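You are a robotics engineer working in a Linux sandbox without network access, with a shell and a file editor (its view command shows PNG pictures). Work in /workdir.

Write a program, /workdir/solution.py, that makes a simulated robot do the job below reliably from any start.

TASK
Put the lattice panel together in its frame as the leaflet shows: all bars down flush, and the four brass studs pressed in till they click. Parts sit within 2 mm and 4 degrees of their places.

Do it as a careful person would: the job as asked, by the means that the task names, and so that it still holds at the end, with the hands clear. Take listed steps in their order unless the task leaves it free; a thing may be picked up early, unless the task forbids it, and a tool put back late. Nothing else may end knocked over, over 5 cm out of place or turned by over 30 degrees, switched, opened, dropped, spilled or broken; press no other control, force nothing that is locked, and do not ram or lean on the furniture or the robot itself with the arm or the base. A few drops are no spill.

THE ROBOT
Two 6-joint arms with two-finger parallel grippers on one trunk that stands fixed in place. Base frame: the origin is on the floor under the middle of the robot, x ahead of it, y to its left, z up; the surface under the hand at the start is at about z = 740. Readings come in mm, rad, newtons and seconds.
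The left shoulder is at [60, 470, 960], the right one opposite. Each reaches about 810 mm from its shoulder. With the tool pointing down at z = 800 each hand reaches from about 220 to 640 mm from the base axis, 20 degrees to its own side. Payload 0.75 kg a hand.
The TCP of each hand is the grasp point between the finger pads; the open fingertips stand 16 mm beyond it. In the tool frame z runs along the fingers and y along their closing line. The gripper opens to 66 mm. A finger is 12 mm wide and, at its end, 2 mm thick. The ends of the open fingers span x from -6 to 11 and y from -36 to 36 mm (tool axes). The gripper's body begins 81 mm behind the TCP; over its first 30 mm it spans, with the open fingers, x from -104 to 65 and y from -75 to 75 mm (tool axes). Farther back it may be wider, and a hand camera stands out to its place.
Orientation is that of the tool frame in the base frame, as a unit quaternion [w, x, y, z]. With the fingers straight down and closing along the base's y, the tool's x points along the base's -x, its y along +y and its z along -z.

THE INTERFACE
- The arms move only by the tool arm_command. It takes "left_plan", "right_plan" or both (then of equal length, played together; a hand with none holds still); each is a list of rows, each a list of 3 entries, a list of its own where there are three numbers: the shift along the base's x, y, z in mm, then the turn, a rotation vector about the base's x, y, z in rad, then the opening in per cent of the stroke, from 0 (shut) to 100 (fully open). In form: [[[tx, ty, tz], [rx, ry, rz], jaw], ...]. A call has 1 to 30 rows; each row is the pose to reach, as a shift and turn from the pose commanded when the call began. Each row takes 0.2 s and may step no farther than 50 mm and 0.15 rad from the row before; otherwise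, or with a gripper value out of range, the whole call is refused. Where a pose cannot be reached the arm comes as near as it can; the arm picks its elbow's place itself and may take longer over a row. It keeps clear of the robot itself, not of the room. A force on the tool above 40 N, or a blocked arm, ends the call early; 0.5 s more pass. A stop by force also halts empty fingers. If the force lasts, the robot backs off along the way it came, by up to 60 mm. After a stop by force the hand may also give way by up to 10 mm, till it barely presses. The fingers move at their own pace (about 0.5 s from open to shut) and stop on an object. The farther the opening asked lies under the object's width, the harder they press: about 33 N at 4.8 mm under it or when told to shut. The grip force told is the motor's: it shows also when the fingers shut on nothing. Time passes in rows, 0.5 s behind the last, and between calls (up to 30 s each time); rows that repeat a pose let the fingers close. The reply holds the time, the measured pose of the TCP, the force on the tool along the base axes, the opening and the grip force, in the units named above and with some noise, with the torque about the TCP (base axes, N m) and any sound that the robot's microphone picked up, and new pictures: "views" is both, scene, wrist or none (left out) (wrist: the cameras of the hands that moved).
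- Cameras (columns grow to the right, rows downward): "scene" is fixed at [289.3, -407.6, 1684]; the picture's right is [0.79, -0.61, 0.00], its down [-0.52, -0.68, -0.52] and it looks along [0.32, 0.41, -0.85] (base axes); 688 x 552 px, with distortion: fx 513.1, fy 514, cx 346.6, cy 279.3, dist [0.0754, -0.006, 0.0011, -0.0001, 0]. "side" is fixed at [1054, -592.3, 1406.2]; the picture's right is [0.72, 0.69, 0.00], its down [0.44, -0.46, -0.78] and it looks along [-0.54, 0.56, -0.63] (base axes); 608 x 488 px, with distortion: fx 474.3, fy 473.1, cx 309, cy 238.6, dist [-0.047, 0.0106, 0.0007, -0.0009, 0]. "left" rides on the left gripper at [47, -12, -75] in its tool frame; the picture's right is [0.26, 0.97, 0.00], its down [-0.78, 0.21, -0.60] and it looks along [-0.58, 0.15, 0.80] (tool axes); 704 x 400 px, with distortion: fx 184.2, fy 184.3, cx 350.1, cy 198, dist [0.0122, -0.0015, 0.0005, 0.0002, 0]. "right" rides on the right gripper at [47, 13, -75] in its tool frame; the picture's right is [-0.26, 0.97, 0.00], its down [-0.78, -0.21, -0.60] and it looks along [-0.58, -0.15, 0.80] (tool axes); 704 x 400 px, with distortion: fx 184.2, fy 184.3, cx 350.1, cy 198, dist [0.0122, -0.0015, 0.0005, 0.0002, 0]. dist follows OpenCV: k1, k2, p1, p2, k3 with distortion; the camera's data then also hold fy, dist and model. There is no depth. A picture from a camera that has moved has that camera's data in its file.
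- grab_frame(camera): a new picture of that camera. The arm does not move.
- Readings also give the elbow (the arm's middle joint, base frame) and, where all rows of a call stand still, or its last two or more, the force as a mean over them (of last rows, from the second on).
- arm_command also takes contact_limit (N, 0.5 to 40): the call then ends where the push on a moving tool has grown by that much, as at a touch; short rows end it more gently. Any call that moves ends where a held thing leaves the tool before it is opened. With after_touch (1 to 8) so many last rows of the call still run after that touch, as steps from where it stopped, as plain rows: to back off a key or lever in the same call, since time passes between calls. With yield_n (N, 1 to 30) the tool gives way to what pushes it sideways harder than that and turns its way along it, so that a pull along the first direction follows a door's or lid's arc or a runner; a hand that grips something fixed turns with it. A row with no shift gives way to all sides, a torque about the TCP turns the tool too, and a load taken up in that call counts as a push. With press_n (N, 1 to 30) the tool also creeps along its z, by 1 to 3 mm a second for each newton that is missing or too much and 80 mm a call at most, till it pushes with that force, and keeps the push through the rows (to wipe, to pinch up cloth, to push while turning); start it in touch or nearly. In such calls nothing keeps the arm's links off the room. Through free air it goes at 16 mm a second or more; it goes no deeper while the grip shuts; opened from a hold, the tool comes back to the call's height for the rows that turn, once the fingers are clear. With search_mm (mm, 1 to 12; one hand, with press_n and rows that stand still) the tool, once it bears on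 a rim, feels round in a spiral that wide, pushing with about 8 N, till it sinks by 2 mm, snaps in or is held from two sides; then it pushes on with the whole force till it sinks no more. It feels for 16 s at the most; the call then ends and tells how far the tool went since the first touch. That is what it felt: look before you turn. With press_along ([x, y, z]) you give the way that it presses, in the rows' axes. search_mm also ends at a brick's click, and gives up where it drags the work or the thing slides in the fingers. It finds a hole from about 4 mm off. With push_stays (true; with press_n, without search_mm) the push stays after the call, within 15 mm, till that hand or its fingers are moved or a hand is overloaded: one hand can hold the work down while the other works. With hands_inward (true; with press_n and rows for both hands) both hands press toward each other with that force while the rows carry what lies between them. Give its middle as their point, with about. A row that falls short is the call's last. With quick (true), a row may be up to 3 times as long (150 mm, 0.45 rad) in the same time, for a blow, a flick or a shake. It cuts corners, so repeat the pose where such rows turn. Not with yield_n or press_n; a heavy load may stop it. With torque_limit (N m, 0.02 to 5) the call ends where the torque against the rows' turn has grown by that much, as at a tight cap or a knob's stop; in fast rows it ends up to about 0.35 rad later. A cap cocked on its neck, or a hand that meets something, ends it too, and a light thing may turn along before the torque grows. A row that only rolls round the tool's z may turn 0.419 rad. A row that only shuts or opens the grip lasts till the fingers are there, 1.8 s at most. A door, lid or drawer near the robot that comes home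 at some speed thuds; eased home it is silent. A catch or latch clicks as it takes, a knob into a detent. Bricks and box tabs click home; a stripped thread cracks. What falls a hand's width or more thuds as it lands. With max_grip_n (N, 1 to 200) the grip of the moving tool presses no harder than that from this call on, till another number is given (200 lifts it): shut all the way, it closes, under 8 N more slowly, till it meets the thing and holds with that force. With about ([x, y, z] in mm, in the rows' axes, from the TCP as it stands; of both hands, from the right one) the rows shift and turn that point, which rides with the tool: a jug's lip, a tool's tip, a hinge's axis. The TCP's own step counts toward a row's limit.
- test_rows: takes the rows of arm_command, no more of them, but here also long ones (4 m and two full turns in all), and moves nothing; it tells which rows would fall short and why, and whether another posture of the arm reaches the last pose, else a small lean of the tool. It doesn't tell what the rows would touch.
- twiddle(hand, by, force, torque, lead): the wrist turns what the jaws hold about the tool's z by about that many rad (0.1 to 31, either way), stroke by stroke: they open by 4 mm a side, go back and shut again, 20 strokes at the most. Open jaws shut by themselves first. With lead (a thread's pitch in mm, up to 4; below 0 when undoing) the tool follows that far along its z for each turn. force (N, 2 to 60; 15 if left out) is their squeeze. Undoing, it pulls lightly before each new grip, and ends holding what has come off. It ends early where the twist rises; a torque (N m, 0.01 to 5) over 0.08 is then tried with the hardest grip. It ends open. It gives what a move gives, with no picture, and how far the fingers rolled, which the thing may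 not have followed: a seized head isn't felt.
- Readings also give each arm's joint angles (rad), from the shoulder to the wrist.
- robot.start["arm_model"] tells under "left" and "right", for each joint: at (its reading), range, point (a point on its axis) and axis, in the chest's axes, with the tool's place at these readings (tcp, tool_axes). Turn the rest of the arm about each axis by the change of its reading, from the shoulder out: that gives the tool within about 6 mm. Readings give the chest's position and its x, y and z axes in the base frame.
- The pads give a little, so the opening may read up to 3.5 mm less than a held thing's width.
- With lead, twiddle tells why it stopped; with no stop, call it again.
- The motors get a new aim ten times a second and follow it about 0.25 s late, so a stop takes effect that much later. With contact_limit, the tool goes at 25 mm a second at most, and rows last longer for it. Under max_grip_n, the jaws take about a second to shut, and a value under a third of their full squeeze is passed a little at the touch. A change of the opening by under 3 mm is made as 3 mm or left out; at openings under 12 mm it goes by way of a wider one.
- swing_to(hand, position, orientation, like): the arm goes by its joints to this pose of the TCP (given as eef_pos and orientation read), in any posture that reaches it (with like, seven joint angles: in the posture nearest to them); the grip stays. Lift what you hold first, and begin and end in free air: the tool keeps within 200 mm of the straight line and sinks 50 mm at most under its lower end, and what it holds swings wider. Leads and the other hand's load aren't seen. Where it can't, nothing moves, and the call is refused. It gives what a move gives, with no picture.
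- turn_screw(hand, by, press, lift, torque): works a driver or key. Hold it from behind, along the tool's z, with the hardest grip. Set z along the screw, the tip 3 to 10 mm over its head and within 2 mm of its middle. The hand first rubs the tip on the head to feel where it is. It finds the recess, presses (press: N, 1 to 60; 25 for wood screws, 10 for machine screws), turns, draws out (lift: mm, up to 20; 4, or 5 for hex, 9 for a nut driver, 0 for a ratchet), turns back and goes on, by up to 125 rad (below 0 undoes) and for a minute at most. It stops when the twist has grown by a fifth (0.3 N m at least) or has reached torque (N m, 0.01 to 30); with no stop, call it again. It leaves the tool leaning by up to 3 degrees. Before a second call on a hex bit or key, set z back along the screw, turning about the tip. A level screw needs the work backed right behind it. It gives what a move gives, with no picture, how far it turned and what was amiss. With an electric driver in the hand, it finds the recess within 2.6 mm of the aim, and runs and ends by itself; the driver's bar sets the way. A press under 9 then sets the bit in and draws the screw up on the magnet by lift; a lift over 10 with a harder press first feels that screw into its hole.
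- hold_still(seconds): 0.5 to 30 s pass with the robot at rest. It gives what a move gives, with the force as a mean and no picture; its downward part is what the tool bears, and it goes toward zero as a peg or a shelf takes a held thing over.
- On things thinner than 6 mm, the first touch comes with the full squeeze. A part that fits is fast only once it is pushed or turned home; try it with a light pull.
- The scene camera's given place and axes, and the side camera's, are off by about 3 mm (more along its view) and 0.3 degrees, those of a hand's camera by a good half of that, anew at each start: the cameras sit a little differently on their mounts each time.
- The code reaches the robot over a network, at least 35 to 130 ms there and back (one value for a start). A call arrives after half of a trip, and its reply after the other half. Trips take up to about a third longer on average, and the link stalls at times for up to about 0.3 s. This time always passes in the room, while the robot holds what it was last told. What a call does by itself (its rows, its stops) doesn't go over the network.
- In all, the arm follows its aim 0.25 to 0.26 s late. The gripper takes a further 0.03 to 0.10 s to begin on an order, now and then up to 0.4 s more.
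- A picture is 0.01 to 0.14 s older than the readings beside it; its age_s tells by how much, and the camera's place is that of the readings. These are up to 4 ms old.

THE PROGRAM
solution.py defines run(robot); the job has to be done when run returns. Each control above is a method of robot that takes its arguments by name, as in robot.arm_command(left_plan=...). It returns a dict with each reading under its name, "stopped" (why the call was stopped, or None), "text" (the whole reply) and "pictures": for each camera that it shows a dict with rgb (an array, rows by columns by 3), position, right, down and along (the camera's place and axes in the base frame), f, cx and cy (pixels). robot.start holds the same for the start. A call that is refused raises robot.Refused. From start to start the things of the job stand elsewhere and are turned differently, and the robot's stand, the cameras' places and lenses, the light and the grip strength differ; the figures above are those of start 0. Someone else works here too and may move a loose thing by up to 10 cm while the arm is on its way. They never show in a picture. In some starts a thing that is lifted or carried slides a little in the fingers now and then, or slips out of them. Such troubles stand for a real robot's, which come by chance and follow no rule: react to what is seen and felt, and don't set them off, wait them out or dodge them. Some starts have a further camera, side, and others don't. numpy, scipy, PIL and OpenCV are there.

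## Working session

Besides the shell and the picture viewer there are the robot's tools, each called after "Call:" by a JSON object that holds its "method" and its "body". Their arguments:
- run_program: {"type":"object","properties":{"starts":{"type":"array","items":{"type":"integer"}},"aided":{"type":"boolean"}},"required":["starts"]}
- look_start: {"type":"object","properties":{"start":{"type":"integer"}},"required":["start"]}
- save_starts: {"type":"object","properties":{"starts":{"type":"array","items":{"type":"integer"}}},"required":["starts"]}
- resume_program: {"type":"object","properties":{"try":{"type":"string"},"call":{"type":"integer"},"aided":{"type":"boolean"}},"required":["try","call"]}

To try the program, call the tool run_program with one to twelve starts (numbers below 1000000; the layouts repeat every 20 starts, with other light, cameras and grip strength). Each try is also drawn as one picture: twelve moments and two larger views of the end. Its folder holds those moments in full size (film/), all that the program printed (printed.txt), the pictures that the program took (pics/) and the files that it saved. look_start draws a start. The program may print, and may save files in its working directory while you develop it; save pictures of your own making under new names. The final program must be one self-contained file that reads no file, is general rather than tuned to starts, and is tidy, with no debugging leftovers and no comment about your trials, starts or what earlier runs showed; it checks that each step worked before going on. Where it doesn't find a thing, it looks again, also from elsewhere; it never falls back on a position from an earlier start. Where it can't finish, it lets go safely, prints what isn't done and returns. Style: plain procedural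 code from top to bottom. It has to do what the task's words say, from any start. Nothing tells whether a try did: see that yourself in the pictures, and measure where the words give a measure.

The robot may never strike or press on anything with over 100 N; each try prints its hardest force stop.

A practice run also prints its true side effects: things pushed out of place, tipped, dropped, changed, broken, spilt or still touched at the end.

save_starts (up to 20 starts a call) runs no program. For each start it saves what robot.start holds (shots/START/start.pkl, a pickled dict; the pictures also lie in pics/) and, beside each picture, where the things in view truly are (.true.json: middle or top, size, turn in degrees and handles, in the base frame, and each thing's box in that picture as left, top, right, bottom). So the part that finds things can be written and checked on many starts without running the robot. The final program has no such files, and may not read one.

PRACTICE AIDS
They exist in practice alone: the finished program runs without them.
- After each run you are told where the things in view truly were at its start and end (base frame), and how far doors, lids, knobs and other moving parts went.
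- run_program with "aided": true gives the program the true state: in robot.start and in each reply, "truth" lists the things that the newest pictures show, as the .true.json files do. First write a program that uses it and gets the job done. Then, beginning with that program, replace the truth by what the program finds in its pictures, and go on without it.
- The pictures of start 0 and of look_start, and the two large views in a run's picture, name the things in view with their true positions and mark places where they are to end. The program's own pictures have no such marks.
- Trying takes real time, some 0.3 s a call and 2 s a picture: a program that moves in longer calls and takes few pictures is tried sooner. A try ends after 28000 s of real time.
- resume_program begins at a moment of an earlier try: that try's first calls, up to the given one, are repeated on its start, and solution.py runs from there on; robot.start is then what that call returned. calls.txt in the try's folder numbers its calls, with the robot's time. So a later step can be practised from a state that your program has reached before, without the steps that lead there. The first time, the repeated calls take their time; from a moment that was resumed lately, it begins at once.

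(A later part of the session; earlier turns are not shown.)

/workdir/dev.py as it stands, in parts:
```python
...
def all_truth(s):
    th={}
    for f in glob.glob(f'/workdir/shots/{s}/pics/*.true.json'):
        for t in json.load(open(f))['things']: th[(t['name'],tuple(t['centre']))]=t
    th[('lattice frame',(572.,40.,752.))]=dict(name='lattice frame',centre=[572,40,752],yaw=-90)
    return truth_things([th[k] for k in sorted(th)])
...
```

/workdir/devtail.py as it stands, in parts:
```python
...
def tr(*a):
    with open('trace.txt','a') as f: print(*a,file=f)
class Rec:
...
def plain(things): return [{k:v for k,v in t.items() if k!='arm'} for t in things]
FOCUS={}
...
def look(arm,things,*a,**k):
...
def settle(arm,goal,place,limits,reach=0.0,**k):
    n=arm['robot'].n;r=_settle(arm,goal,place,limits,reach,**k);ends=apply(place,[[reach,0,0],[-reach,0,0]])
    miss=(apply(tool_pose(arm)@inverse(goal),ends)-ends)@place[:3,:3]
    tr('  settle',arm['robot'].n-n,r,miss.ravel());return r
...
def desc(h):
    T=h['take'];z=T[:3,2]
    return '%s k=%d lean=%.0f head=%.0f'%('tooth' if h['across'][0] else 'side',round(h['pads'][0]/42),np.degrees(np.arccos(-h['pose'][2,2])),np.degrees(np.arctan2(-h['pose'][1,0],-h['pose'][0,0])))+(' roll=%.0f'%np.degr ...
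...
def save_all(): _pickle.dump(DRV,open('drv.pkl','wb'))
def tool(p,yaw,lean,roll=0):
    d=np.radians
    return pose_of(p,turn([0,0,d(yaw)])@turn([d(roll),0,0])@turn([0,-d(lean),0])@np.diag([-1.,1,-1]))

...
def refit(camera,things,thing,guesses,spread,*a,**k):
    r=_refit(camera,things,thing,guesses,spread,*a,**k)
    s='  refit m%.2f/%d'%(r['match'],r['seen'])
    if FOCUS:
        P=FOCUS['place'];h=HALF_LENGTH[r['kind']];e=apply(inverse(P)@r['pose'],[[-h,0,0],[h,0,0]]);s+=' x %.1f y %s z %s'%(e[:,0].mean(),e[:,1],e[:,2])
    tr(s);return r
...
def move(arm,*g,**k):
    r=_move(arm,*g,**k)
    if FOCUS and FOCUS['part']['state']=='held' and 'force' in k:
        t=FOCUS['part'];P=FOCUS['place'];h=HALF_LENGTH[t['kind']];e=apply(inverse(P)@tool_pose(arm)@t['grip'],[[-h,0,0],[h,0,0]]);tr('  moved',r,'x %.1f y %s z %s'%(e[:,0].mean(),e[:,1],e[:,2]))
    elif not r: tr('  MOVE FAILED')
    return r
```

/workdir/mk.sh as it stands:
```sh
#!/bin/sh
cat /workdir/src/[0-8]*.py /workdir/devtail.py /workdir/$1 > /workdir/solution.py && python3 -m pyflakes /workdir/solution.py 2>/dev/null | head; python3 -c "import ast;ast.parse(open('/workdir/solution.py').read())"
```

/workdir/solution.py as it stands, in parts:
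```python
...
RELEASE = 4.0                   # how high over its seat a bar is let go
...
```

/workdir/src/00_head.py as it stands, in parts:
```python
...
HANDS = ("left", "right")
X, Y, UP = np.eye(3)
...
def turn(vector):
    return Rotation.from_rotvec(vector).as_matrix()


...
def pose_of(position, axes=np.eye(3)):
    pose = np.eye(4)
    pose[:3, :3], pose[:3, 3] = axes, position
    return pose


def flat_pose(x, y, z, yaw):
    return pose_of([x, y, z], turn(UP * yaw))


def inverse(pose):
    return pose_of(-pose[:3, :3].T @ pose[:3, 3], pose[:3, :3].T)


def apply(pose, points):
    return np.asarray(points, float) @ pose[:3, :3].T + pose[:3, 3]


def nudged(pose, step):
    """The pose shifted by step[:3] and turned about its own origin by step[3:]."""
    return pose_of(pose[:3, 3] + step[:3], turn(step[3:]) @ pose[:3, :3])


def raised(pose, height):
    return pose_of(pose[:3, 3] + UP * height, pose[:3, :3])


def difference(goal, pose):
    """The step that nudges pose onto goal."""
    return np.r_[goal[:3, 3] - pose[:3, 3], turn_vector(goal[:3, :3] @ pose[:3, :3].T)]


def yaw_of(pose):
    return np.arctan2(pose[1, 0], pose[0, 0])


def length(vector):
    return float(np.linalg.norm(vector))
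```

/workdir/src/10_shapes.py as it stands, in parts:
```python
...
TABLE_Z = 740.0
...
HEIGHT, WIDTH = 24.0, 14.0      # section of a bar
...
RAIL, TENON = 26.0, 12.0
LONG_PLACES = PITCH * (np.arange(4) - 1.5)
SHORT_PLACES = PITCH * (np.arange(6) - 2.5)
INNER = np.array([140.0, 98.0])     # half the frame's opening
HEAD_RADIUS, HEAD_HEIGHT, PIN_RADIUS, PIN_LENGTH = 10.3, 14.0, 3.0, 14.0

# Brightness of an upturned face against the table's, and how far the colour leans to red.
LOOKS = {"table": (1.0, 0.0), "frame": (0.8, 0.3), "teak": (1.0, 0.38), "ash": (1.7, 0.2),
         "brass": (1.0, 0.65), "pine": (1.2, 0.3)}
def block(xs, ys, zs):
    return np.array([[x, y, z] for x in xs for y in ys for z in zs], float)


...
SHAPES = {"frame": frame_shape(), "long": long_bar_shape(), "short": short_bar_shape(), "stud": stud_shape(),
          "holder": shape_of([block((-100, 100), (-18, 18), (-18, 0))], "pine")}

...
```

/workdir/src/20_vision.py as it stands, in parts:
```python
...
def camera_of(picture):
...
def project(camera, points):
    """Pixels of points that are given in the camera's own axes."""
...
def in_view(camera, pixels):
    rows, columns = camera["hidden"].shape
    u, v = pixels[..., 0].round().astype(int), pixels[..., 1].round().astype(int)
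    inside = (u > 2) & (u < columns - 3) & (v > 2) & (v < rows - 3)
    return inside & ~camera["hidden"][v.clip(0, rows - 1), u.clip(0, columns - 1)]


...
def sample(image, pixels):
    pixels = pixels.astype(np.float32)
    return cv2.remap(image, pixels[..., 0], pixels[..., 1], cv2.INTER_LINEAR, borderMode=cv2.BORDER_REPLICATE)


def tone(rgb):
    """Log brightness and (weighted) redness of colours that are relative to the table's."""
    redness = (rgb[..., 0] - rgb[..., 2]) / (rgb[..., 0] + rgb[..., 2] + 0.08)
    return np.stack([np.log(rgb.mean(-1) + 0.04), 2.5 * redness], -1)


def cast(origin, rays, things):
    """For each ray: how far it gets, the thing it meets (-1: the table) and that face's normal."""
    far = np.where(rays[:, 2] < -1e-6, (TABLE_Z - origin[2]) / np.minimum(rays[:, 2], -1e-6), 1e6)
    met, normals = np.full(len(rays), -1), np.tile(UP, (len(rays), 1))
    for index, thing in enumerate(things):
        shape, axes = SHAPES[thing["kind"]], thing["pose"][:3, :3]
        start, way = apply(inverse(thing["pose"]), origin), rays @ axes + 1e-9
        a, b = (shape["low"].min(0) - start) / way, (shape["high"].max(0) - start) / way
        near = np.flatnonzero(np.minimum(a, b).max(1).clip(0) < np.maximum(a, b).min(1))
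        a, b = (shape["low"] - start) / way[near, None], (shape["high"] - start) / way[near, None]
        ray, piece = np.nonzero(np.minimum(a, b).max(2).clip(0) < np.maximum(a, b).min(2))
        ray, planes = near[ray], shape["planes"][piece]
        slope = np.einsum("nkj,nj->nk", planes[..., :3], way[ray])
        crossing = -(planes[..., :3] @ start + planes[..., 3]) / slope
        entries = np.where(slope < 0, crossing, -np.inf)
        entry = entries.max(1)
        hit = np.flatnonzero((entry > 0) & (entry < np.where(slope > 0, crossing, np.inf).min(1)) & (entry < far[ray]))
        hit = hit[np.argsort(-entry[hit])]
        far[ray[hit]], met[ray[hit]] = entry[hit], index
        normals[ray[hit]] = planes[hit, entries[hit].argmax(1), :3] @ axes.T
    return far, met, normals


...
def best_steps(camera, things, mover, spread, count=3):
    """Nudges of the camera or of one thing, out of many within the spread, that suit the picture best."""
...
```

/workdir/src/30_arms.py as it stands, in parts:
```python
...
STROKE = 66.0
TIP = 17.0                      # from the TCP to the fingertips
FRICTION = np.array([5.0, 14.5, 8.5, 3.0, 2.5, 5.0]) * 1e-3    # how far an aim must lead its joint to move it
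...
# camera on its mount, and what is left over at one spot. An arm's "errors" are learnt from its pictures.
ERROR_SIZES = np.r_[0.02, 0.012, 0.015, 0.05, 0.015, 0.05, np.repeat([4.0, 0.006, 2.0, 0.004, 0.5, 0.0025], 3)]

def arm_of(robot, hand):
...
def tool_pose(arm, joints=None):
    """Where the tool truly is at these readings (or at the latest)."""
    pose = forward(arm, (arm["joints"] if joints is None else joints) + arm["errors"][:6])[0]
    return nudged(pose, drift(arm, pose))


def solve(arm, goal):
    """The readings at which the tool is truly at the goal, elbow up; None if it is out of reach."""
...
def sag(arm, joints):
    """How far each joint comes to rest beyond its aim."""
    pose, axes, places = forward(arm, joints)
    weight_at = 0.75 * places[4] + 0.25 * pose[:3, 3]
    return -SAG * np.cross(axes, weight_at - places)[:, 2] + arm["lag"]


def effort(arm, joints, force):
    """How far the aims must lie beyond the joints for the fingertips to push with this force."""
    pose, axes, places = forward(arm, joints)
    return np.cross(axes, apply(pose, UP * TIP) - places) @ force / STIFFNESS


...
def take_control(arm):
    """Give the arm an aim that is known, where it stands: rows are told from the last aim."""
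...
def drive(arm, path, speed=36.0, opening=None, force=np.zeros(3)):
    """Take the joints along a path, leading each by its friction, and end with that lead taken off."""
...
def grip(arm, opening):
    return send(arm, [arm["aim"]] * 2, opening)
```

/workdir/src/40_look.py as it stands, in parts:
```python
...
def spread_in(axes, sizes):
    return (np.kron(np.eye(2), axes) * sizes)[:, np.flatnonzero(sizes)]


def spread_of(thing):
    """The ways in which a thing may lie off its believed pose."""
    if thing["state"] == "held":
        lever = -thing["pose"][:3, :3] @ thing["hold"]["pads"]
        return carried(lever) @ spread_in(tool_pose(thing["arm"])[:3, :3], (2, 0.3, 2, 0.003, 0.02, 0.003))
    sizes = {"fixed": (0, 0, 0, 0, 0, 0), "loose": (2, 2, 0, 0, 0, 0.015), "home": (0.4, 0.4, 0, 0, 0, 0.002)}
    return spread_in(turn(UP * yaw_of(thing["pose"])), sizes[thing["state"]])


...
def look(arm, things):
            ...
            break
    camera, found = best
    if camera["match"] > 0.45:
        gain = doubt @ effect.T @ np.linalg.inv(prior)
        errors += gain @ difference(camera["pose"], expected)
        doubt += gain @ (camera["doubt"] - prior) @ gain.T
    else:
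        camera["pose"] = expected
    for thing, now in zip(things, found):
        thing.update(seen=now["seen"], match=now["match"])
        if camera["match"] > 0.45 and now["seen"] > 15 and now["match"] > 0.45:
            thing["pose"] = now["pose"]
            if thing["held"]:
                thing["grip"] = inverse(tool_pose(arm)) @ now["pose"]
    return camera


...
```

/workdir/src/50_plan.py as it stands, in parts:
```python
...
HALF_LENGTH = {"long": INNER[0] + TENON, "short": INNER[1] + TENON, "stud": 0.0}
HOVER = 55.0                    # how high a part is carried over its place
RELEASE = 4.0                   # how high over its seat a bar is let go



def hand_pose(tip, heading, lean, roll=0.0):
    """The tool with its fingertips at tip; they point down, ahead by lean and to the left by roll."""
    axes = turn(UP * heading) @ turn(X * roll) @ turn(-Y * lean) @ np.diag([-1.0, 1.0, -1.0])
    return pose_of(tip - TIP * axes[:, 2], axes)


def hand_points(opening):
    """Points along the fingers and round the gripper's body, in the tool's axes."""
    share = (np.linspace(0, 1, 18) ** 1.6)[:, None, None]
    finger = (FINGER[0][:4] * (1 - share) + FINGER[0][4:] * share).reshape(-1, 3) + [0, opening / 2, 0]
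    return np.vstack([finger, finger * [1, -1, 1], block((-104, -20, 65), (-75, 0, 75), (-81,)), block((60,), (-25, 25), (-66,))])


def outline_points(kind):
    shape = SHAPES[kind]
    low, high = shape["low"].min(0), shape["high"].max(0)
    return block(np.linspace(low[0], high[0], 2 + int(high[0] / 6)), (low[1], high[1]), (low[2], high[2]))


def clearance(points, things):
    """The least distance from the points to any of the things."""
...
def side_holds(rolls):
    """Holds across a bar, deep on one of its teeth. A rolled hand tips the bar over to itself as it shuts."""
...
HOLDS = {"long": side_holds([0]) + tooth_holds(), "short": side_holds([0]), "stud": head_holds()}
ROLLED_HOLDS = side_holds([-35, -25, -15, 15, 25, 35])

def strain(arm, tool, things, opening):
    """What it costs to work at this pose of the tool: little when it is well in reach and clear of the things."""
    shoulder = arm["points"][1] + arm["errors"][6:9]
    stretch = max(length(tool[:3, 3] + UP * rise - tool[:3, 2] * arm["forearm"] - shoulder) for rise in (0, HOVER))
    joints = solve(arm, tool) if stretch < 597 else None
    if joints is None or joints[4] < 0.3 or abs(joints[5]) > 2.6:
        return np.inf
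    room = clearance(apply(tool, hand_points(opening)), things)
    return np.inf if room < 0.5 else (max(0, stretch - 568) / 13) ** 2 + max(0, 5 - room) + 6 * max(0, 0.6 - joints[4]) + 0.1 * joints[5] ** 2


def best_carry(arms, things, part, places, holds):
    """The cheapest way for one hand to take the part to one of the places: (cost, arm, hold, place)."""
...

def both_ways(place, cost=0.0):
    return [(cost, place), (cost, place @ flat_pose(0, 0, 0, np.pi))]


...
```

```bash
cd /workdir && python3 - <<'E'
import re
def sub(f,a,b):
    s=open(f).read();assert a in s,(f,a);open(f,'w').write(s.replace(a,b))
sub('src/20_vision.py','slope = np.einsum("nkj,nj->nk", planes[..., :3], way[ray])','slope = np.einsum("nkj,nj->nk", planes[..., :3], way[ray]) + 1e-12')
sub('src/10_shapes.py','HEAD_RADIUS, HEAD_HEIGHT, PIN_RADIUS, PIN_LENGTH = 10.3, 14.0, 3.0, 14.0\n','''HEAD_RADIUS, HEAD_HEIGHT, PIN_RADIUS, PIN_LENGTH = 10.3, 14.0, 3.0, 14.0
PROUD = 2.0                     # how high a stud stands in its hole before it is pressed
HOLDER_HEIGHT, HOLDER_PLACES = 18.0, 52.0 * (np.arange(4) - 1.5)
''')
sub('src/10_shapes.py','(-18, 18), (-18, 0))','(-18, 18), (-HOLDER_HEIGHT, 0))')
sub('src/30_arms.py','ERROR_SIZES = np.r_[0.02, 0.012, 0.015, 0.05, 0.015, 0.05, np.repeat([4.0, 0.006, 2.0, 0.004, 0.5, 0.0025], 3)]',
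 'ERROR_SIZES = np.r_[0.02, 0.012, 0.015, 0.05, 0.015, 0.05, 10.0, 10.0, 4.0, np.repeat([0.006, 2.0, 0.004, 0.5, 0.0025], 3)]')
s=open('src/50_plan.py').read()
s=s[:s.index('def both_ways')]+'''def turned_ways(kind, place, cost=0.0):
    """All the ways round that a part may lie at a place, each with a cost."""
    return [(cost, place @ flat_pose(0, 0, 0, yaw)) for yaw in np.radians(range(0, 360, 15 if kind == "stud" else 180))]


def holes_of(frame):
    return [frame @ pose_of(corner) for corner in block(*[(half, -half) for half in INNER + RAIL / 2], (HEIGHT / 2,))]


def relay_places(things, part):
    """Free places to set a part down on its way: a stud in a hole, a bar between the robot and the frame."""
    frame, others = things[0]["pose"], [thing for thing in things if thing is not part]
    if part["kind"] == "stud":
        return [hole for hole in holes_of(frame) if clearance(apply(hole, [UP * HEAD_HEIGHT / 2]), others[1:]) > 5]
    places = [frame @ flat_pose(x, -INNER[1] - RAIL - gap, 0, 0) for gap in (55, 90, 125, 160) for x in (0, 50, -50, 100)]
    return [place for place in places if clearance(apply(place, outline_points(part["kind"])), others) > 22][:4]


def plan_carry(arms, things, part, slot):
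    """The next carry on a part's way to its slot, straight there or to a relay: (cost, arm, hold, place, last)."""
    kind, others = part["kind"], [thing for thing in things if thing is not part]
    best = best_carry(arms, things, part, turned_ways(kind, slot), HOLDS[kind]) + (True,)
    if best[0] > 12:
        onward = []
        for place in relay_places(things, part):
            cost = best_carry(arms, others, {"pose": place}, turned_ways(kind, slot), HOLDS[kind])[0]
            onward += turned_ways(kind, place, 6 + cost)
        relay = best_carry(arms, things, part, onward, HOLDS[kind] + ROUGH_HOLDS[kind]) + (False,)
        best = relay if relay[0] < best[0] else best
    return best


def withdrawn(arm, tool, rise, back):
    toward = (arm["points"][1] - tool[:3, 3]) * [1, 0.5, 0]
    return pose_of(tool[:3, 3] + UP * rise + toward * back / length(toward), tool[:3, :3])


def oversteps(things, points):
    """How far points lie too low over the parts, too near the robot's trunk, and too near the leaflet."""
    x, y, z = apply(inverse(things[0]["pose"]), points).T if things else np.zeros((3, 1))
    leaflet = y - INNER[1] - RAIL - 20 - 0.35 * z - 2 * (np.abs(x) - 290).clip(0)
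    return np.array([TABLE_Z + HOVER - 10 - points[:, 2].min(), 130 - points[:, 0].min(), leaflet.max()])


def travel(arm, things, goal, opening=None):
    """Go to a pose over the table by a way on which the hand and its load stay clear. Tells whether it got there."""
    load = [apply(thing["grip"], outline_points(thing["kind"])) for thing in things if thing["state"] == "held"]
    points, start = np.vstack([hand_points(STROKE)] + load), tool_pose(arm)
    allowed = np.max([oversteps(things, apply(pose, points)) for pose in (start, goal)], axis=0).clip(0) + 3
    for rise, back in ((0, 0), (0, 50), (25, 15), (25, 80), (55, 40), (55, 130), (90, 90), (90, 200), (150, 150)):
        vias = [solve(arm, withdrawn(arm, pose, rise, back)) for pose in (start, goal)] if rise or back else []
        path = [joints for joints in vias if joints is not None] + [solve(arm, goal)]
        if path[-1] is not None:
            way = np.vstack([np.linspace(a, b, 14) for a, b in zip([arm["joints"]] + path, path)])
            if all(np.all(oversteps(things, apply(tool_pose(arm, joints), points)) < allowed) for joints in way):
                return drive(arm, path, opening=opening)
    return False


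def park(arm, things):
    """Fold the arm away to its own side."""
    shoulder = arm["points"][1]
    rest = hand_pose([shoulder[0] + 190, 0.95 * shoulder[1], TABLE_Z + 170], 0.0, 0.0)
    return length(difference(tool_pose(arm), rest)[:3]) < 40 or travel(arm, things, rest)
'''
s=s.replace('ROLLED_HOLDS = side_holds([-35, -25, -15, 15, 25, 35])','ROUGH_HOLDS = {"long": side_holds([-35, -25, -15, 15, 25, 35]), "short": side_holds([-35, -25, -15, 15, 25, 35]), "stud": []}')
s=s.replace('''    room = clearance(apply(tool, hand_points(opening)), things)
''','''    points = apply(tool, hand_points(opening))
    room = min(clearance(points, things), 5 * (points[:, 2].min() - TABLE_Z))
''')
s=s.replace('\n\n\n\n','\n\n\n').replace('RELEASE = 4.0                   # how high over its seat a bar is let go\n\n','RELEASE = 3.0                   # how high over its seat a part is let go\n')
s=s.replace('is let go\n\ndef','is let go\n\n\ndef')
open('src/50_plan.py','w').write(s)
E
git init -q 2>/dev/null; rm src/45_find.py; cat > src/55_find.py <<'E'


# ---------------------------------------------------------------- finding things

CELL = 2.0
AREA = np.dstack(np.meshgrid(np.arange(170, 900, CELL), np.arange(-600, 640, CELL)))    # the table within reach
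COUNTS = {"long": len(LONG_PLACES), "short": len(SHORT_PLACES), "stud": len(HOLDER_PLACES)}
TOP_TONES = {"frame": (-0.2, 0.48), "long": (0.15, 0.7), "short": (0.55, 0.38)}
ON_TABLE = spread_in(np.eye(3), (3, 3, 0, 0, 0, 0.03))


def resting(kind, quarters=0):
    """The pose of a part that lies on the table, rolled over by so many quarter turns."""
    pose = pose_of([0, 0, 0], turn(X * quarters * np.pi / 2))
    return raised(pose, TABLE_Z - apply(pose, SHAPES[kind]["points"])[:, 2].min())


def likeness(camera, kind, level):
    """For each cell of the area: how much the picture shows the colour of this kind at that level."""
    pixels = project(camera, apply(inverse(camera["pose"]), np.dstack([AREA, np.full(AREA.shape[:2], level)])))
    rgb = sample(camera["image"], pixels)
    if kind == "stud":
        like = (((rgb[..., 1] - rgb[..., 2]) / (rgb[..., 1] + rgb[..., 2] + 0.2) - 0.12) / 0.15).clip(0, 1)
    else:
        like = np.exp(-0.5 * (((tone(rgb) - TOP_TONES[kind]) / 0.22) ** 2).sum(2))
    return (like * in_view(camera, pixels)).astype(np.float32)


def top_view(kind, poses):
    """The level of some parts' tops, and weights that count for these tops and against a band round them."""
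    reach = int(max(np.abs(apply(pose, SHAPES[kind]["points"])[:, :2]).sum(1).max() for pose in poses) / CELL) + 5
    cells, depth = CELL * np.arange(-reach, reach + 1), 12 if kind == "stud" else 2
    far = cast(UP * (TABLE_Z + 1e4), block(cells, cells, (-1e4,)), [{"kind": kind, "pose": pose} for pose in poses])[0]
    heights = 1e4 * (1 - far).reshape(len(cells), -1).T
    top = (heights > heights.max() - depth).astype(np.float32)
    band = cv2.dilate(top, np.ones((7, 7), np.uint8)) - top
    return TABLE_Z + heights.max() - depth / 3, top / top.sum() - band / band.sum()


def sightings(camera, kind, poses, count):
    """Shifts and turns on the table that bring these parts to where the picture looks most like them: (score, pose)."""
    level, weights = top_view(kind, poses)
    like, middle = likeness(camera, kind, level), (len(weights) - 1) / 2
    best, yaws = np.zeros_like(like), np.zeros_like(like)
    for yaw in np.arange(0, 180 if abs(poses[0][2, 2]) > 0.9 else 360, 2.5):
        turned = cv2.warpAffine(weights, cv2.getRotationMatrix2D((middle, middle), -yaw, 1), weights.shape)
        score = cv2.filter2D(like, -1, turned, borderType=cv2.BORDER_CONSTANT)
        yaws[score > best], best = yaw, np.maximum(best, score)
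    peaks = np.argwhere((best > 0.25) & (best == cv2.dilate(best, np.ones((9, 9), np.uint8))))
    peaks = sorted(map(tuple, peaks), key=lambda peak: -best[peak])[:count]
    return [(best[peak], flat_pose(*AREA[peak], 0, np.radians(yaws[peak]))) for peak in peaks]


def missing(things, kind):
    return COUNTS[kind] - sum(thing["kind"] == kind for thing in things)


def find_frame(camera, things):
    """Put the frame first among the things, its y pointing away from the robot."""
    for _, place in sightings(camera, "frame", [resting("frame")], 3):
        pose = place @ resting("frame") @ flat_pose(0, 0, 0, np.pi * (place[0, 1] < 0))
        frame = refit(camera, [], {"kind": "frame", "state": "fixed"}, [pose], ON_TABLE)
        if frame["match"] > 0.45:
            return things.append(frame)


def find_holder(camera, things):
    """Find the holder by the row of studs that stand in it."""
    top = pose_of(UP * (TABLE_Z + HOLDER_HEIGHT))
    row = [top @ pose_of(X * x) for x in HOLDER_PLACES]
    for score, place in sightings(camera, "stud", row, 1):
        if score > 0.45:
            things.append({"kind": "holder", "state": "loose", "pose": place @ top})
            things += [{"kind": "stud", "state": "loose", "pose": place @ pose} for pose in row]


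def find_bars(camera, things, kind, quarters):
    """Add the bars that lie on the table and are not known yet."""
    rests = [resting(kind, quarter) for quarter in quarters]
    seen = [(score, place @ rest) for rest in rests for score, place in sightings(camera, kind, [rest], 14)]
    for score, pose in sorted(seen, key=lambda sighting: -sighting[0]):
        if missing(things, kind) and clearance(apply(pose, np.linspace(-X, X, 40) * HALF_LENGTH[kind]), things) > 2:
            bar = refit(camera, things, {"kind": kind, "state": "loose"}, [pose], ON_TABLE, (3, 2, 2))
            if bar["match"] > 0.55 and bar["seen"] > 25:
                things.append(bar)


def find_all(camera, things):
    """Add whatever the picture shows of the things that are not known yet."""
    if not things:
        find_frame(camera, things)
    if things and not any(thing["kind"] == "holder" for thing in things):
        find_holder(camera, things)
    for quarters, kind in product(([0], [1, 2]), ("short", "long")):
        if things and missing(things, kind):
            find_bars(camera, things, kind, quarters)


def viewpoints(arm, things):
    """Poses of the tool from which its camera overlooks the frame and the table on its own side."""
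    side, middle = np.sign(arm["points"][1][1]), things[0]["pose"][:3, 3] if things else [560, 0, TABLE_Z]
    views = ((-120, 110, 130, -30, 10), (-60, 100, 75, -90, 25), (-60, 220, 75, -10, 25), (-150, 330, 170, 0, 10), (-300, 130, 170, -20, 0))
    return [hand_pose(np.add(middle, [x, side * y, z]), side * np.radians(heading), np.radians(lean)) for x, y, z, heading, lean in views]


def make_way(arms, things, busy=None):
    return all([park(arm, things) for arm in arms if arm is not busy])


def survey(arms, things):
    """Find the parts that are not known: with the fixed camera, then if need be with the hands' cameras."""
    make_way(arms, things)
    find_all(camera_of(arms[0]["robot"].grab_frame(camera="scene")["pictures"]["scene"]), things)
    for arm in arms:
        for view in viewpoints(arm, things):
            if any(missing(things, kind) for kind in COUNTS) and make_way(arms, things, arm) and travel(arm, things, view):
                find_all(look(arm, things), things)


def calibrate(arms, things):
    """Let each arm learn the errors of its readings from three good views of the frame."""
    for arm in arms:
        make_way(arms, things, arm)
        good = 0
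        for view in viewpoints(arm, things):
            if good < 3 and travel(arm, things, view, STROKE / 2):
                good += look(arm, things)["match"] > 0.45
        if not good:
            return False
    return True
E
cat > t5.py <<'E'
exec(open('/workdir/dev.py').read())
for st in map(int,sys.argv[2:]):
    s=pickle.load(open(f'shots/{st}/start.pkl','rb'));c=camera_of(s['pictures'][sys.argv[1]]);T=all_truth(st)
    th=[];t0=time.time();find_all(c,th)
    F=[t for t in T if t['kind']=='frame'][0]['pose']@inverse(th[0]['pose'])
    o=''
    for t in th[1:]:
        p=F@t['pose'];L=[u for u in T if u['kind']==t['kind']]
        d=min(length(u['pose'][:2,3]-p[:2,3]) for u in L) if L else length(p[:2,3]-[587,-380])
        o+=' %s%.0f%s'%(t['kind'][:2],d,('/%.2f'%t['match'] if 'match' in t else '')+('R' if p[2,2]<.9 else ''))
    print(st,'%.1fs'%(time.time()-t0),'F %.2f'%th[0]['match'],th[0]['pose'][:2,3].round(),o)
E
python3 t5.py scene $(seq 0 19)
```

```text
0 4.7s F 0.61 [575.  48.]  ho5 st5 st5 st5 st6 sh7/0.70 sh5/0.66 sh5/0.66 sh5/0.75 sh4/0.74 lo3/0.79 lo3/0.78 lo4/0.69 lo3/0.82
1 4.9s F 0.50 [565.  54.]  ho11 st11 st11 st11 st11 sh5/0.78 lo2/0.93 lo1/0.87 lo1/0.89 lo1/0.88
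2 2.8s F 0.77 [578.  51.]  ho4 st4 st4 st4 st4 sh2/0.78 sh2/0.80 sh3/0.69 sh19/0.59 sh3/0.78 sh73/0.60 lo3/0.96 lo3/0.75 lo3/0.92 lo2/0.98
3 4.6s F 0.67 [571.  46.]  ho3 st3 st3 st3 st3 sh1/0.79 sh0/0.81 sh1/0.84 sh1/0.59 lo1/0.88 lo1/0.90 lo1/0.93 lo0/0.92
4 4.6s F 0.66 [581.  41.]  ho5 st5 st5 st4 st4 sh2/0.78 sh2/0.82 sh2/0.77 sh1/0.70 sh7/0.64 lo1/0.91 lo1/0.92 lo1/0.93 lo1/0.79
5 5.4s F 0.57 [574.  39.]  ho3 st3 st3 st3 st3 sh0/0.82 sh0/0.64 sh1/0.76 sh48/0.57 lo1/0.78 lo1/1.00 lo1/0.76 lo1/0.75
6 4.7s F 0.66 [574.  34.]  ho2 st2 st2 st2 st2 sh2/0.77 sh1/0.77 sh0/0.82 lo1/0.93 lo1/0.90 lo0/0.92 lo0/0.94
7 4.4s F 0.65 [570.  39.]  ho2 st2 st2 st2 st2 sh1/0.78 sh1/0.82 sh1/0.82 sh10/0.70 sh22/0.61 lo1/0.92 lo0/0.92 lo1/0.92 lo1/0.96
8 4.5s F 0.87 [570.  48.]  ho4 st4 st4 st4 st5 sh4/0.83 sh2/0.79 sh4/0.80 sh3/0.79 lo3/0.93 lo2/0.93 lo2/0.93 lo1/0.94
9 2.6s F 0.69 [569.  47.]  ho3 st3 st3 st3 st3 sh3/0.80 sh3/0.78 sh3/0.80 sh3/0.79 sh2/0.72 sh2/0.94 lo1/0.94 lo2/0.91 lo1/0.93 lo2/0.90
10 2.7s F 0.87 [575.  49.]  ho6 st6 st6 st6 st6 sh2/0.94 sh3/0.72 sh3/0.62 sh3/0.76 sh3/0.75 sh2/0.81 lo1/0.93 lo1/0.91 lo1/0.91 lo1/0.93
11 4.9s F 0.74 [573.  39.]  ho1 st1 st1 st2 st2 sh0/0.75 sh0/0.74 sh1/0.79 lo1/0.92 lo1/0.65 lo1/0.75 lo1/0.99
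12 3.1s F 0.70 [580.  45.]  ho3 st3 st3 st3 st3 sh2/0.66 sh4/0.77 sh2/0.72 sh3/0.73 sh9/0.71 sh1/0.59 lo1/0.87 lo1/0.81 lo1/0.87 lo1/0.73
13 3.3s F 0.85 [576.  39.]  ho6 st6 st6 st6 st6 sh2/0.84 sh4/0.64 sh2/0.88 sh2/0.78 sh3/0.85 sh1/0.81 lo1/0.91 lo1/0.92 lo1/0.93 lo2/0.94
14 5.2s F 0.81 [572.  51.]  ho7 st7 st7 st7 st7 sh5/0.85 sh3/0.60 sh7/0.77 sh4/0.59 sh4/0.72 lo2/0.94 lo3/0.96 lo3/0.96 lo2/0.93
15 2.9s F 0.66 [577.  43.]  ho4 st4 st4 st4 st4 sh1/0.81 sh2/0.79 sh2/0.66 sh1/0.81 sh2/0.78 sh1/0.71 lo0/0.93 lo1/0.93 lo1/0.96 lo0/0.95
16 2.9s F 0.82 [580.  45.]  ho2 st2 st2 st2 st2 sh3/0.70 sh2/0.67 sh2/0.81 sh2/0.77 sh1/0.58 sh17/0.69 lo0/0.90 lo1/0.93 lo0/0.90 lo0/0.93
17 5.2s F 0.86 [569.  39.]  ho4 st4 st4 st4 st4 sh3/0.69 sh3/0.73 sh3/0.71 sh1/0.80 lo1/0.95 lo1/0.94 lo1/0.94 lo1/0.92
18 3.0s F 0.79 [579.  42.]  ho3 st3 st3 st3 st3 sh1/0.74 sh2/0.78 sh1/0.64 sh1/0.67 sh5/0.80 sh25/0.66 lo0/0.93 lo1/0.93 lo0/0.91 lo1/0.91
19 4.8s F 0.88 [576.  43.]  ho5 st5 st5 st5 st5 sh1/0.83 sh11/0.86 sh1/0.88 sh10/0.65 lo0/0.93 lo0/0.96 lo0/0.94 lo1/0.93
```

```bash
cd /workdir && python3 - <<'E'
def sub(f,a,b):
    s=open(f).read();assert a in s,(f,a);open(f,'w').write(s.replace(a,b))
sub('src/40_look.py','''    sizes = {"fixed": (0, 0, 0, 0, 0, 0), "loose": (2, 2, 0, 0, 0, 0.015), "home": (0.4, 0.4, 0, 0, 0, 0.002)}
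''','''    sizes = {"fixed": (0, 0, 0, 0, 0, 0), "loose": (3, 3, 0, 0, 0, 0.015), "home": (0.4, 0.4, 0, 0, 0, 0.002)}
''')
s=open('src/40_look.py').read()
s=s.replace('for thing, now in zip(things, found):','for thing, now in zip(things, found):')
s+='''

def make_sure(camera, things, part):
    """Search round a part's believed pose if the picture did not bear that out. Tells whether it is seen."""
    if camera["match"] > 0.45 and part["match"] < 0.55:
        spread, alone = 2.5 * spread_of(part), [dict(thing, backdrop=thing is not part) for thing in things]
        steps = best_steps(camera, alone, next(thing for thing in alone if not thing["backdrop"]), spread)
        found = refit(camera, things, part, [nudged(part["pose"], step) for step in steps], spread)
        if found["seen"] > 15 and found["match"] > max(0.45, part["match"] + 0.1):
            part.update(pose=found["pose"], seen=found["seen"], match=found["match"])
            if part["held"]:
                part["grip"] = inverse(tool_pose(part["arm"])) @ found["pose"]
    return camera["match"] > 0.45 and part["seen"] > 15 and part["match"] > 0.45
'''
open('src/40_look.py','w').write(s)
E
cat > src/60_bars.py <<'E'


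# ---------------------------------------------------------------- taking and setting down

def lift(arm):
    move(arm, raised(tool_pose(arm), 22), speed=12)
    move(arm, raised(tool_pose(arm), HOVER - 22), speed=20)


def holding(arm, part):
    return abs(arm["gap"] - part["hold"]["width"] + 0.9) < 2.5


def take(arm, things, part, hold):
    """Pick the part up. Tells whether it is now in the hand."""
    if not travel(arm, things, raised(part["pose"] @ hold["take"], HOVER), hold["opening"]):
        return False
    if not make_sure(look(arm, things), things, part):
        return False
    place, goal = part["pose"], part["pose"] @ hold["take"]
    above = raised(goal @ pose_of(-8 * UP), 16)
    move(arm, above, speed=25)
    settle(arm, above, place, (3, 1.2, 3))
    move(arm, goal, speed=15)
    settle(arm, goal, place, (1.5, 1.0, 1.2))
    grip(arm, 0)
    part.update(arm=arm, hold=hold, grip=inverse(hold["pose"]) @ inverse(tool_pose(arm)) @ goal)
    if holding(arm, part):
        part["state"] = "held"
    else:
        grip(arm, hold["opening"])
    lift(arm)
    return part["state"] == "held" and holding(arm, part)


def carry(arm, things, part, place):
    """Bring the held part over the place and see how it sits in the fingers."""
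    in_hand = inverse(part["grip"])
    if not (travel(arm, things, raised(place, HOVER) @ in_hand) and holding(arm, part)):
        return False
    move(arm, raised(place, 38) @ in_hand, speed=16)
    make_sure(look(arm, things), things, part)
    return holding(arm, part)


def let_go(arm, part, pose):
    """Open the hand a little and draw it straight up."""
    grip(arm, part["hold"]["width"] + 7)
    part.update(state="loose", pose=pose)
    lift(arm)


def put_down(arm, part, place):
    """Set the held bar on the table."""
    in_hand = inverse(part["grip"])
    move(arm, raised(place, 12) @ in_hand, speed=20)
    settle(arm, raised(place, 12) @ in_hand, place, (4, 4, 3), HALF_LENGTH[part["kind"]])
    move(arm, raised(place, -1) @ in_hand, speed=6)
    let_go(arm, part, place)


# ---------------------------------------------------------------- the bars

def slanted(slot, half, heights, shift=0.0):
    """A bar over its slot with its two ends (at -half and at half) at these heights, shifted along itself."""
    return slot @ pose_of([shift, 0, np.mean(heights)], turn(Y * np.arcsin((heights[0] - heights[1]) / (2 * half))))


def end_heights(pose, slot, half):
    return apply(inverse(slot) @ pose, [[-half, 0, 0], [half, 0, 0]])[:, 2]


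def dip(arm, bar, slot, aside):
    """Dip one end of the bar into its pocket, slide it against the pocket's back and lower the other end.

    A long bar goes in with the end far from the fingers first; a short one with the near end, so that
    the crossings guide the rest of it one after the other.
    """
    half, far = HALF_LENGTH[bar["kind"]], 1 if bar["hold"]["pads"][0] + 20 * bar["hold"]["pose"][0, 0] < 0 else -1
    end, over, dipped = (far, (17, 27), (2, 19)) if bar["kind"] == "long" else (-far, (25, 36), (4, 25))
    slot, push = slot @ pose_of(Y * aside), 1.2 * end * slot[:3, 0]

    def goal(heights, shift):
        return slanted(slot, half, heights[::-end], end * shift) @ inverse(bar["grip"])

    move(arm, goal(over, -2.3), speed=12)
    settle(arm, goal(over, -2.3), slot, (1.3, 0.9, 3), half)
    move(arm, goal(dipped, -2.3), speed=5, force=0 * push)
    move(arm, goal(np.subtract(dipped, 1), 0), speed=2, force=push)
    shift = end * (inverse(slot) @ tool_pose(arm) @ bar["grip"])[0, 3]
    settle(arm, goal(np.subtract(dipped, 1), shift), slot @ pose_of(-end * half * X), (9, 1.0, 5), force=push)
    move(arm, goal((2, 2), shift), speed=5, force=push)


def pivoted(arm, part, angle):
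    """The held part's pose if it has turned between the pads."""
    pads = apply(part["grip"], part["hold"]["pads"])
    return tool_pose(arm) @ pose_of(pads, turn(Y * angle)) @ pose_of(-pads) @ part["grip"]


def check_grip(arm, things, part):
    """See how the held part sits in the fingers after a touch that may have turned it."""
    camera = look(arm, things)
    found = refit(camera, things, part, [pivoted(arm, part, angle) for angle in (0, -0.03, 0.03, -0.065, 0.065)], spread_of(part))
    if found["match"] > 0.4:
        part.update(pose=found["pose"], grip=inverse(tool_pose(arm)) @ found["pose"])


def seat_bar(arm, things, bar, slot):
    """Lower the held bar into its slot. Tells whether both ends went in; if not, the bar is lifted clear again."""
    for aside in (0, 0.7, -0.7):
        dip(arm, bar, slot, aside)
        check_grip(arm, things, bar)
        if holding(arm, bar) and end_heights(bar["pose"], slot, HALF_LENGTH[bar["kind"]]).max() < 9:
            return True
        move(arm, raised(tool_pose(arm), 24), speed=12)
        if not holding(arm, bar) or length(difference(bar["grip"], inverse(bar["hold"]["pose"]))[3:]) > 0.06:
            break
    return False


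def inspect(camera, things, bar, slot):
    """The heights of the two ends of a bar that lies in or on its slot; None if it is not seen there."""
    half = HALF_LENGTH[bar["kind"]]
    guesses = [slanted(slot, half, heights) for heights in product((0, HEIGHT / 2), repeat=2)]
    found = refit(camera, things, bar, guesses, spread_in(slot[:3, :3], (0.8, 0.6, 2, 0, 0.015, 0.004)))
    if found["match"] < 0.45:
        return None
    bar["pose"] = found["pose"]
    return end_heights(bar["pose"], slot, half)
E
cat > src/70_studs.py <<'E'


# ---------------------------------------------------------------- the studs

def seat_stud(arm, stud, hole):
    """Lower the held stud till its pin is in the hole."""
    over, down = (raised(hole, height) @ inverse(stud["grip"]) for height in (PIN_LENGTH + 4, RELEASE))
    move(arm, over, speed=12)
    settle(arm, over, raised(hole, 4), (1, 1, 2))
    move(arm, down, speed=4)


def pressing_pose(arm, things, spot):
    """The best pose in which the shut fingertips touch the spot from above: (cost, pose)."""
    ray, best = spot - arm["points"][1], (np.inf, None)
    for lean in np.radians(range(10, 47, 4)):
        pose = hand_pose(spot, np.arctan2(ray[1], ray[0]), lean) @ pose_of(-7 * X)
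        cost = strain(arm, raised(pose, 6), things, 0) + (lean / 0.3) ** 2
        best = (cost, pose) if cost < best[0] else best
    return best


def press(arm, goal, forces):
    """Touch down at the goal and push harder step by step, keeping the fingertips on the spot. Tells whether it clicked."""
    move(arm, raised(goal, 4), speed=15)
    settle(arm, raised(goal, 4), pose_of(apply(goal, UP * TIP)), (1, 1, 2))
    move(arm, raised(goal, -1), speed=3)
    joints, back, clicked = arm["joints"], np.zeros(3), False
    for force in forces:
        push = effort(arm, joints, back - UP * force)
        played = send(arm, [joints - sag(arm, joints) + push + 0.7 * push.clip(-FRICTION, FRICTION)] * 3)
        clicked = any(word in str(arm["reply"].get("heard")) for word in ("snap", "click"))
        slip = (apply(tool_pose(arm), UP * TIP) - apply(goal, UP * TIP)) * [1, 1, 0]
        if clicked or not played or length(slip) > 6:
            break
        back -= 0.8 * slip
    send(arm, [joints - sag(arm, joints)] * 2)
    lift(arm)
    return clicked


def stud_height(camera, things, stud, hole):
    """How high the stud stands over its seat in the hole; None if it is not seen there."""
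    found = refit(camera, things, stud, [raised(hole, height) for height in (0, PROUD, 8)], spread_in(np.eye(3), (0.3, 0.3, 2, 0, 0, 0)))
    if found["match"] < 0.45:
        return None
    stud["pose"] = found["pose"]
    return found["pose"][2, 3] - hole[2, 3]


def press_stud(arms, things, stud, hole):
    """Press a stud that stands in its hole. Tells whether it clicked home."""
    spot = apply(hole, UP * (PROUD + HEAD_HEIGHT))
    _, goal, arm = min((pressing_pose(arm, things, spot) + (arm,) for arm in arms), key=lambda choice: choice[0])
    if goal is None or not make_way(arms, things, arm) or not travel(arm, things, raised(goal, 40), 0):
        return False
    look(arm, things)
    return press(arm, goal, range(8, 37, 4))
E
cat > exp20.py <<'E'
RESUME=None
def save_state(arms,things):
    n=arms[0]['robot'].n
    A=[{k:v for k,v in a.items() if k not in('robot','reply')} for a in arms]
    _pickle.dump((A,plain(things),n),open('state_%03d.pkl'%n,'wb'))
def run(robot):
    robot=Rec(robot)
    try:
        if RESUME:
            arms,things,robot.n=_pickle.load(open('/workdir/runs/%s/state_%03d.pkl'%RESUME,'rb'))
            for a in arms: a['robot']=robot
        else:
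            arms=[arm_of(robot,h) for h in HANDS];things=[]
            for a in arms: take_control(a)
            survey(arms,things)
            for t in things: tr(t['kind'],t['pose'][:3,3],'%.0f'%np.degrees(yaw_of(t['pose'])),'m%.2f'%t.get('match',0))
            tr('calibrate',calibrate(arms,things))
        F=things[0]['pose']
        slots=[('long',F@flat_pose(0,y,0,0)) for y in LONG_PLACES]+[('short',F@flat_pose(SHORT_PLACES[i],0,0,np.pi/2)) for i in (3,2,1,0,4,5)]
        slots+=[('stud',h) for h in sorted(holes_of(F),key=lambda h:(-round(h[1,3]/100),-h[0,3]))]
        for kind,slot in slots:
            if any(t['state']=='home' and length(t['pose'][:3,3]-slot[:3,3])<5 for t in things): continue
            for _ in range(5):
                save_state(arms,things)
                c=[t for t in things if t['kind']==kind and t['state']=='loose']
                part=min(c,key=lambda t:length((t['pose'][:3,3]-F[:3,3]+[200,0,0])*[1,3,0]))
                t0=_time.process_time();cost,arm,hold,place,last=plan_carry(arms,things,part,slot)
                if arm is None: tr('NO PLAN');return
                tr('CARRY call',robot.n,'t %.0f'%robot.t,kind,part['pose'][:2,3],'->',place[:2,3],arm['hand'],desc(hold),'cost %.1f'%cost,'plan %.1fs'%(_time.process_time()-t0))
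                make_way(arms,things,arm)
                FOCUS.update(part=part,place=part['pose'])
                if not take(arm,things,part,hold):
                    tr('take failed gap',arm['gap'],part['state'])
                    if part['state']=='held': grip(arm,30)
                    FOCUS.clear();things[:]=[t for t in things if t['state'] not in('loose','held') or t['kind'] in('holder','stud')];survey(arms,things);continue
                FOCUS.update(place=place);tr('  gap',arm['gap'])
                if not carry(arm,things,part,place): tr('carry failed',arm['gap']);return
                if kind=='stud':
                    seat_stud(arm,part,place);let_go(arm,part,raised(place,PROUD));tr('  height',stud_height(look(arm,things),things,part,place))
                    if not last: continue
                    tr('pressed',press_stud(arms,things,part,place));tr('  height',stud_height(look(arm,things),things,part,place));part.update(state='home',pose=place);break
                if not last: put_down(arm,part,place);look(arm,things);continue
                ok=seat_bar(arm,things,part,place);tr('seat',ok)
                if not ok: return
                let_go(arm,part,place);part['state']='home';h=inspect(look(arm,things),things,part,place);part['pose']=place
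                if h is None or h.max()>4: tr('NOT SEATED');return
                break
        make_way(arms,things)
    finally: save_all()
E
cat >> devtail.py <<'E'
_send=send
def send(arm,aims,*a,**k):
    r=_send(arm,aims,*a,**k)
    if PRESS:
        d=difference(tool_pose(arm)@pose_of(UP*TIP),PRESS[0]@pose_of(UP*TIP));tr('    tip',d[:3],'rot',(d[3:]*1e3).round(0),'F',arm['force'])
    return r
PRESS=[]
_press=press
def press(arm,goal,forces):
    PRESS.append(goal);r=_press(arm,goal,forces);PRESS.clear();return r
E
./mk.sh exp20.py
```

```text
(no output)
```

Call:
{"method": "run_program", "body": {"starts": [1]}}

```text
start 1: the program ran to its end; ended at 875 s after 552 calls; force stops 0; side effects: none; picture: runs/020_start1/film.png
truly, at the start (base frame, mm): long teak bar middle [537.0, -182.0, 752.0], turned -2.0 degrees; long teak bar middle [616.0, -230.0, 752.0], turned -4.0 degrees; long teak bar middle [568.0, -280.0, 752.0], turned -3.0 degrees; long teak bar middle [611.0, -327.0, 752.0], turned 3.0 degrees; short ash bar middle [385.0, 338.0, 752.0], turned -121.0 degrees; short ash bar middle [513.0, 415.0, 752.0], turned -84.0 degrees; short ash bar middle [573.0, 403.0, 752.0], turned -89.0 degrees; short ash bar middle [610.0, 363.0, 752.0], turned -91.0 degrees; short ash bar middle [647.0, 366.0, 752.0], turned -88.0 degrees; short ash bar middle [710.0, 386.0, 752.0], turned -103.0 degrees; brass stud middle [509.0, -380.0, 758.0], turned -90.0 degrees; brass stud middle [561.0, -380.0, 758.0], turned -90.0 degrees; brass stud middle [613.0, -380.0, 758.0], turned -90.0 degrees; brass stud middle [665.0, -380.0, 758.0], turned -90.0 degrees; lattice frame middle [572.0, 40.0, 752.0], turned -90.0 degrees
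truly, at the end (base frame, mm): long teak bar middle [509.0, 40.0, 752.0], turned 90.0 degrees; long teak bar middle [551.0, 40.0, 752.0], turned 90.0 degrees; long teak bar middle [593.0, 40.0, 752.0], turned 90.0 degrees; long teak bar middle [635.0, 40.0, 752.0], turned 90.0 degrees; short ash bar middle [571.0, 19.0, 752.0], turned 180.0 degrees; short ash bar middle [571.0, -65.0, 752.0], turned 180.0 degrees; short ash bar middle [571.0, -23.0, 752.0], turned 180.0 degrees; short ash bar middle [572.0, 61.0, 752.0], turned 0.0 degrees; short ash bar middle [572.0, 103.0, 752.0], turned 0.0 degrees; short ash bar middle [572.0, 145.0, 752.0], turned 180.0 degrees; brass stud middle [683.0, 193.0, 764.0], turned 25.0 degrees; brass stud middle [461.0, 194.0, 764.0], turned 35.0 degrees; brass stud middle [628.0, -190.0, 751.0], turned 102.0 degrees; brass stud middle [460.0, -112.0, 764.0], turned -45.0 degrees; tool tray middle [395.0, -700.0, 757.0], turned -90.0 degrees; pocket level middle [467.0, -700.0, 760.0], turned -87.0 degrees
```

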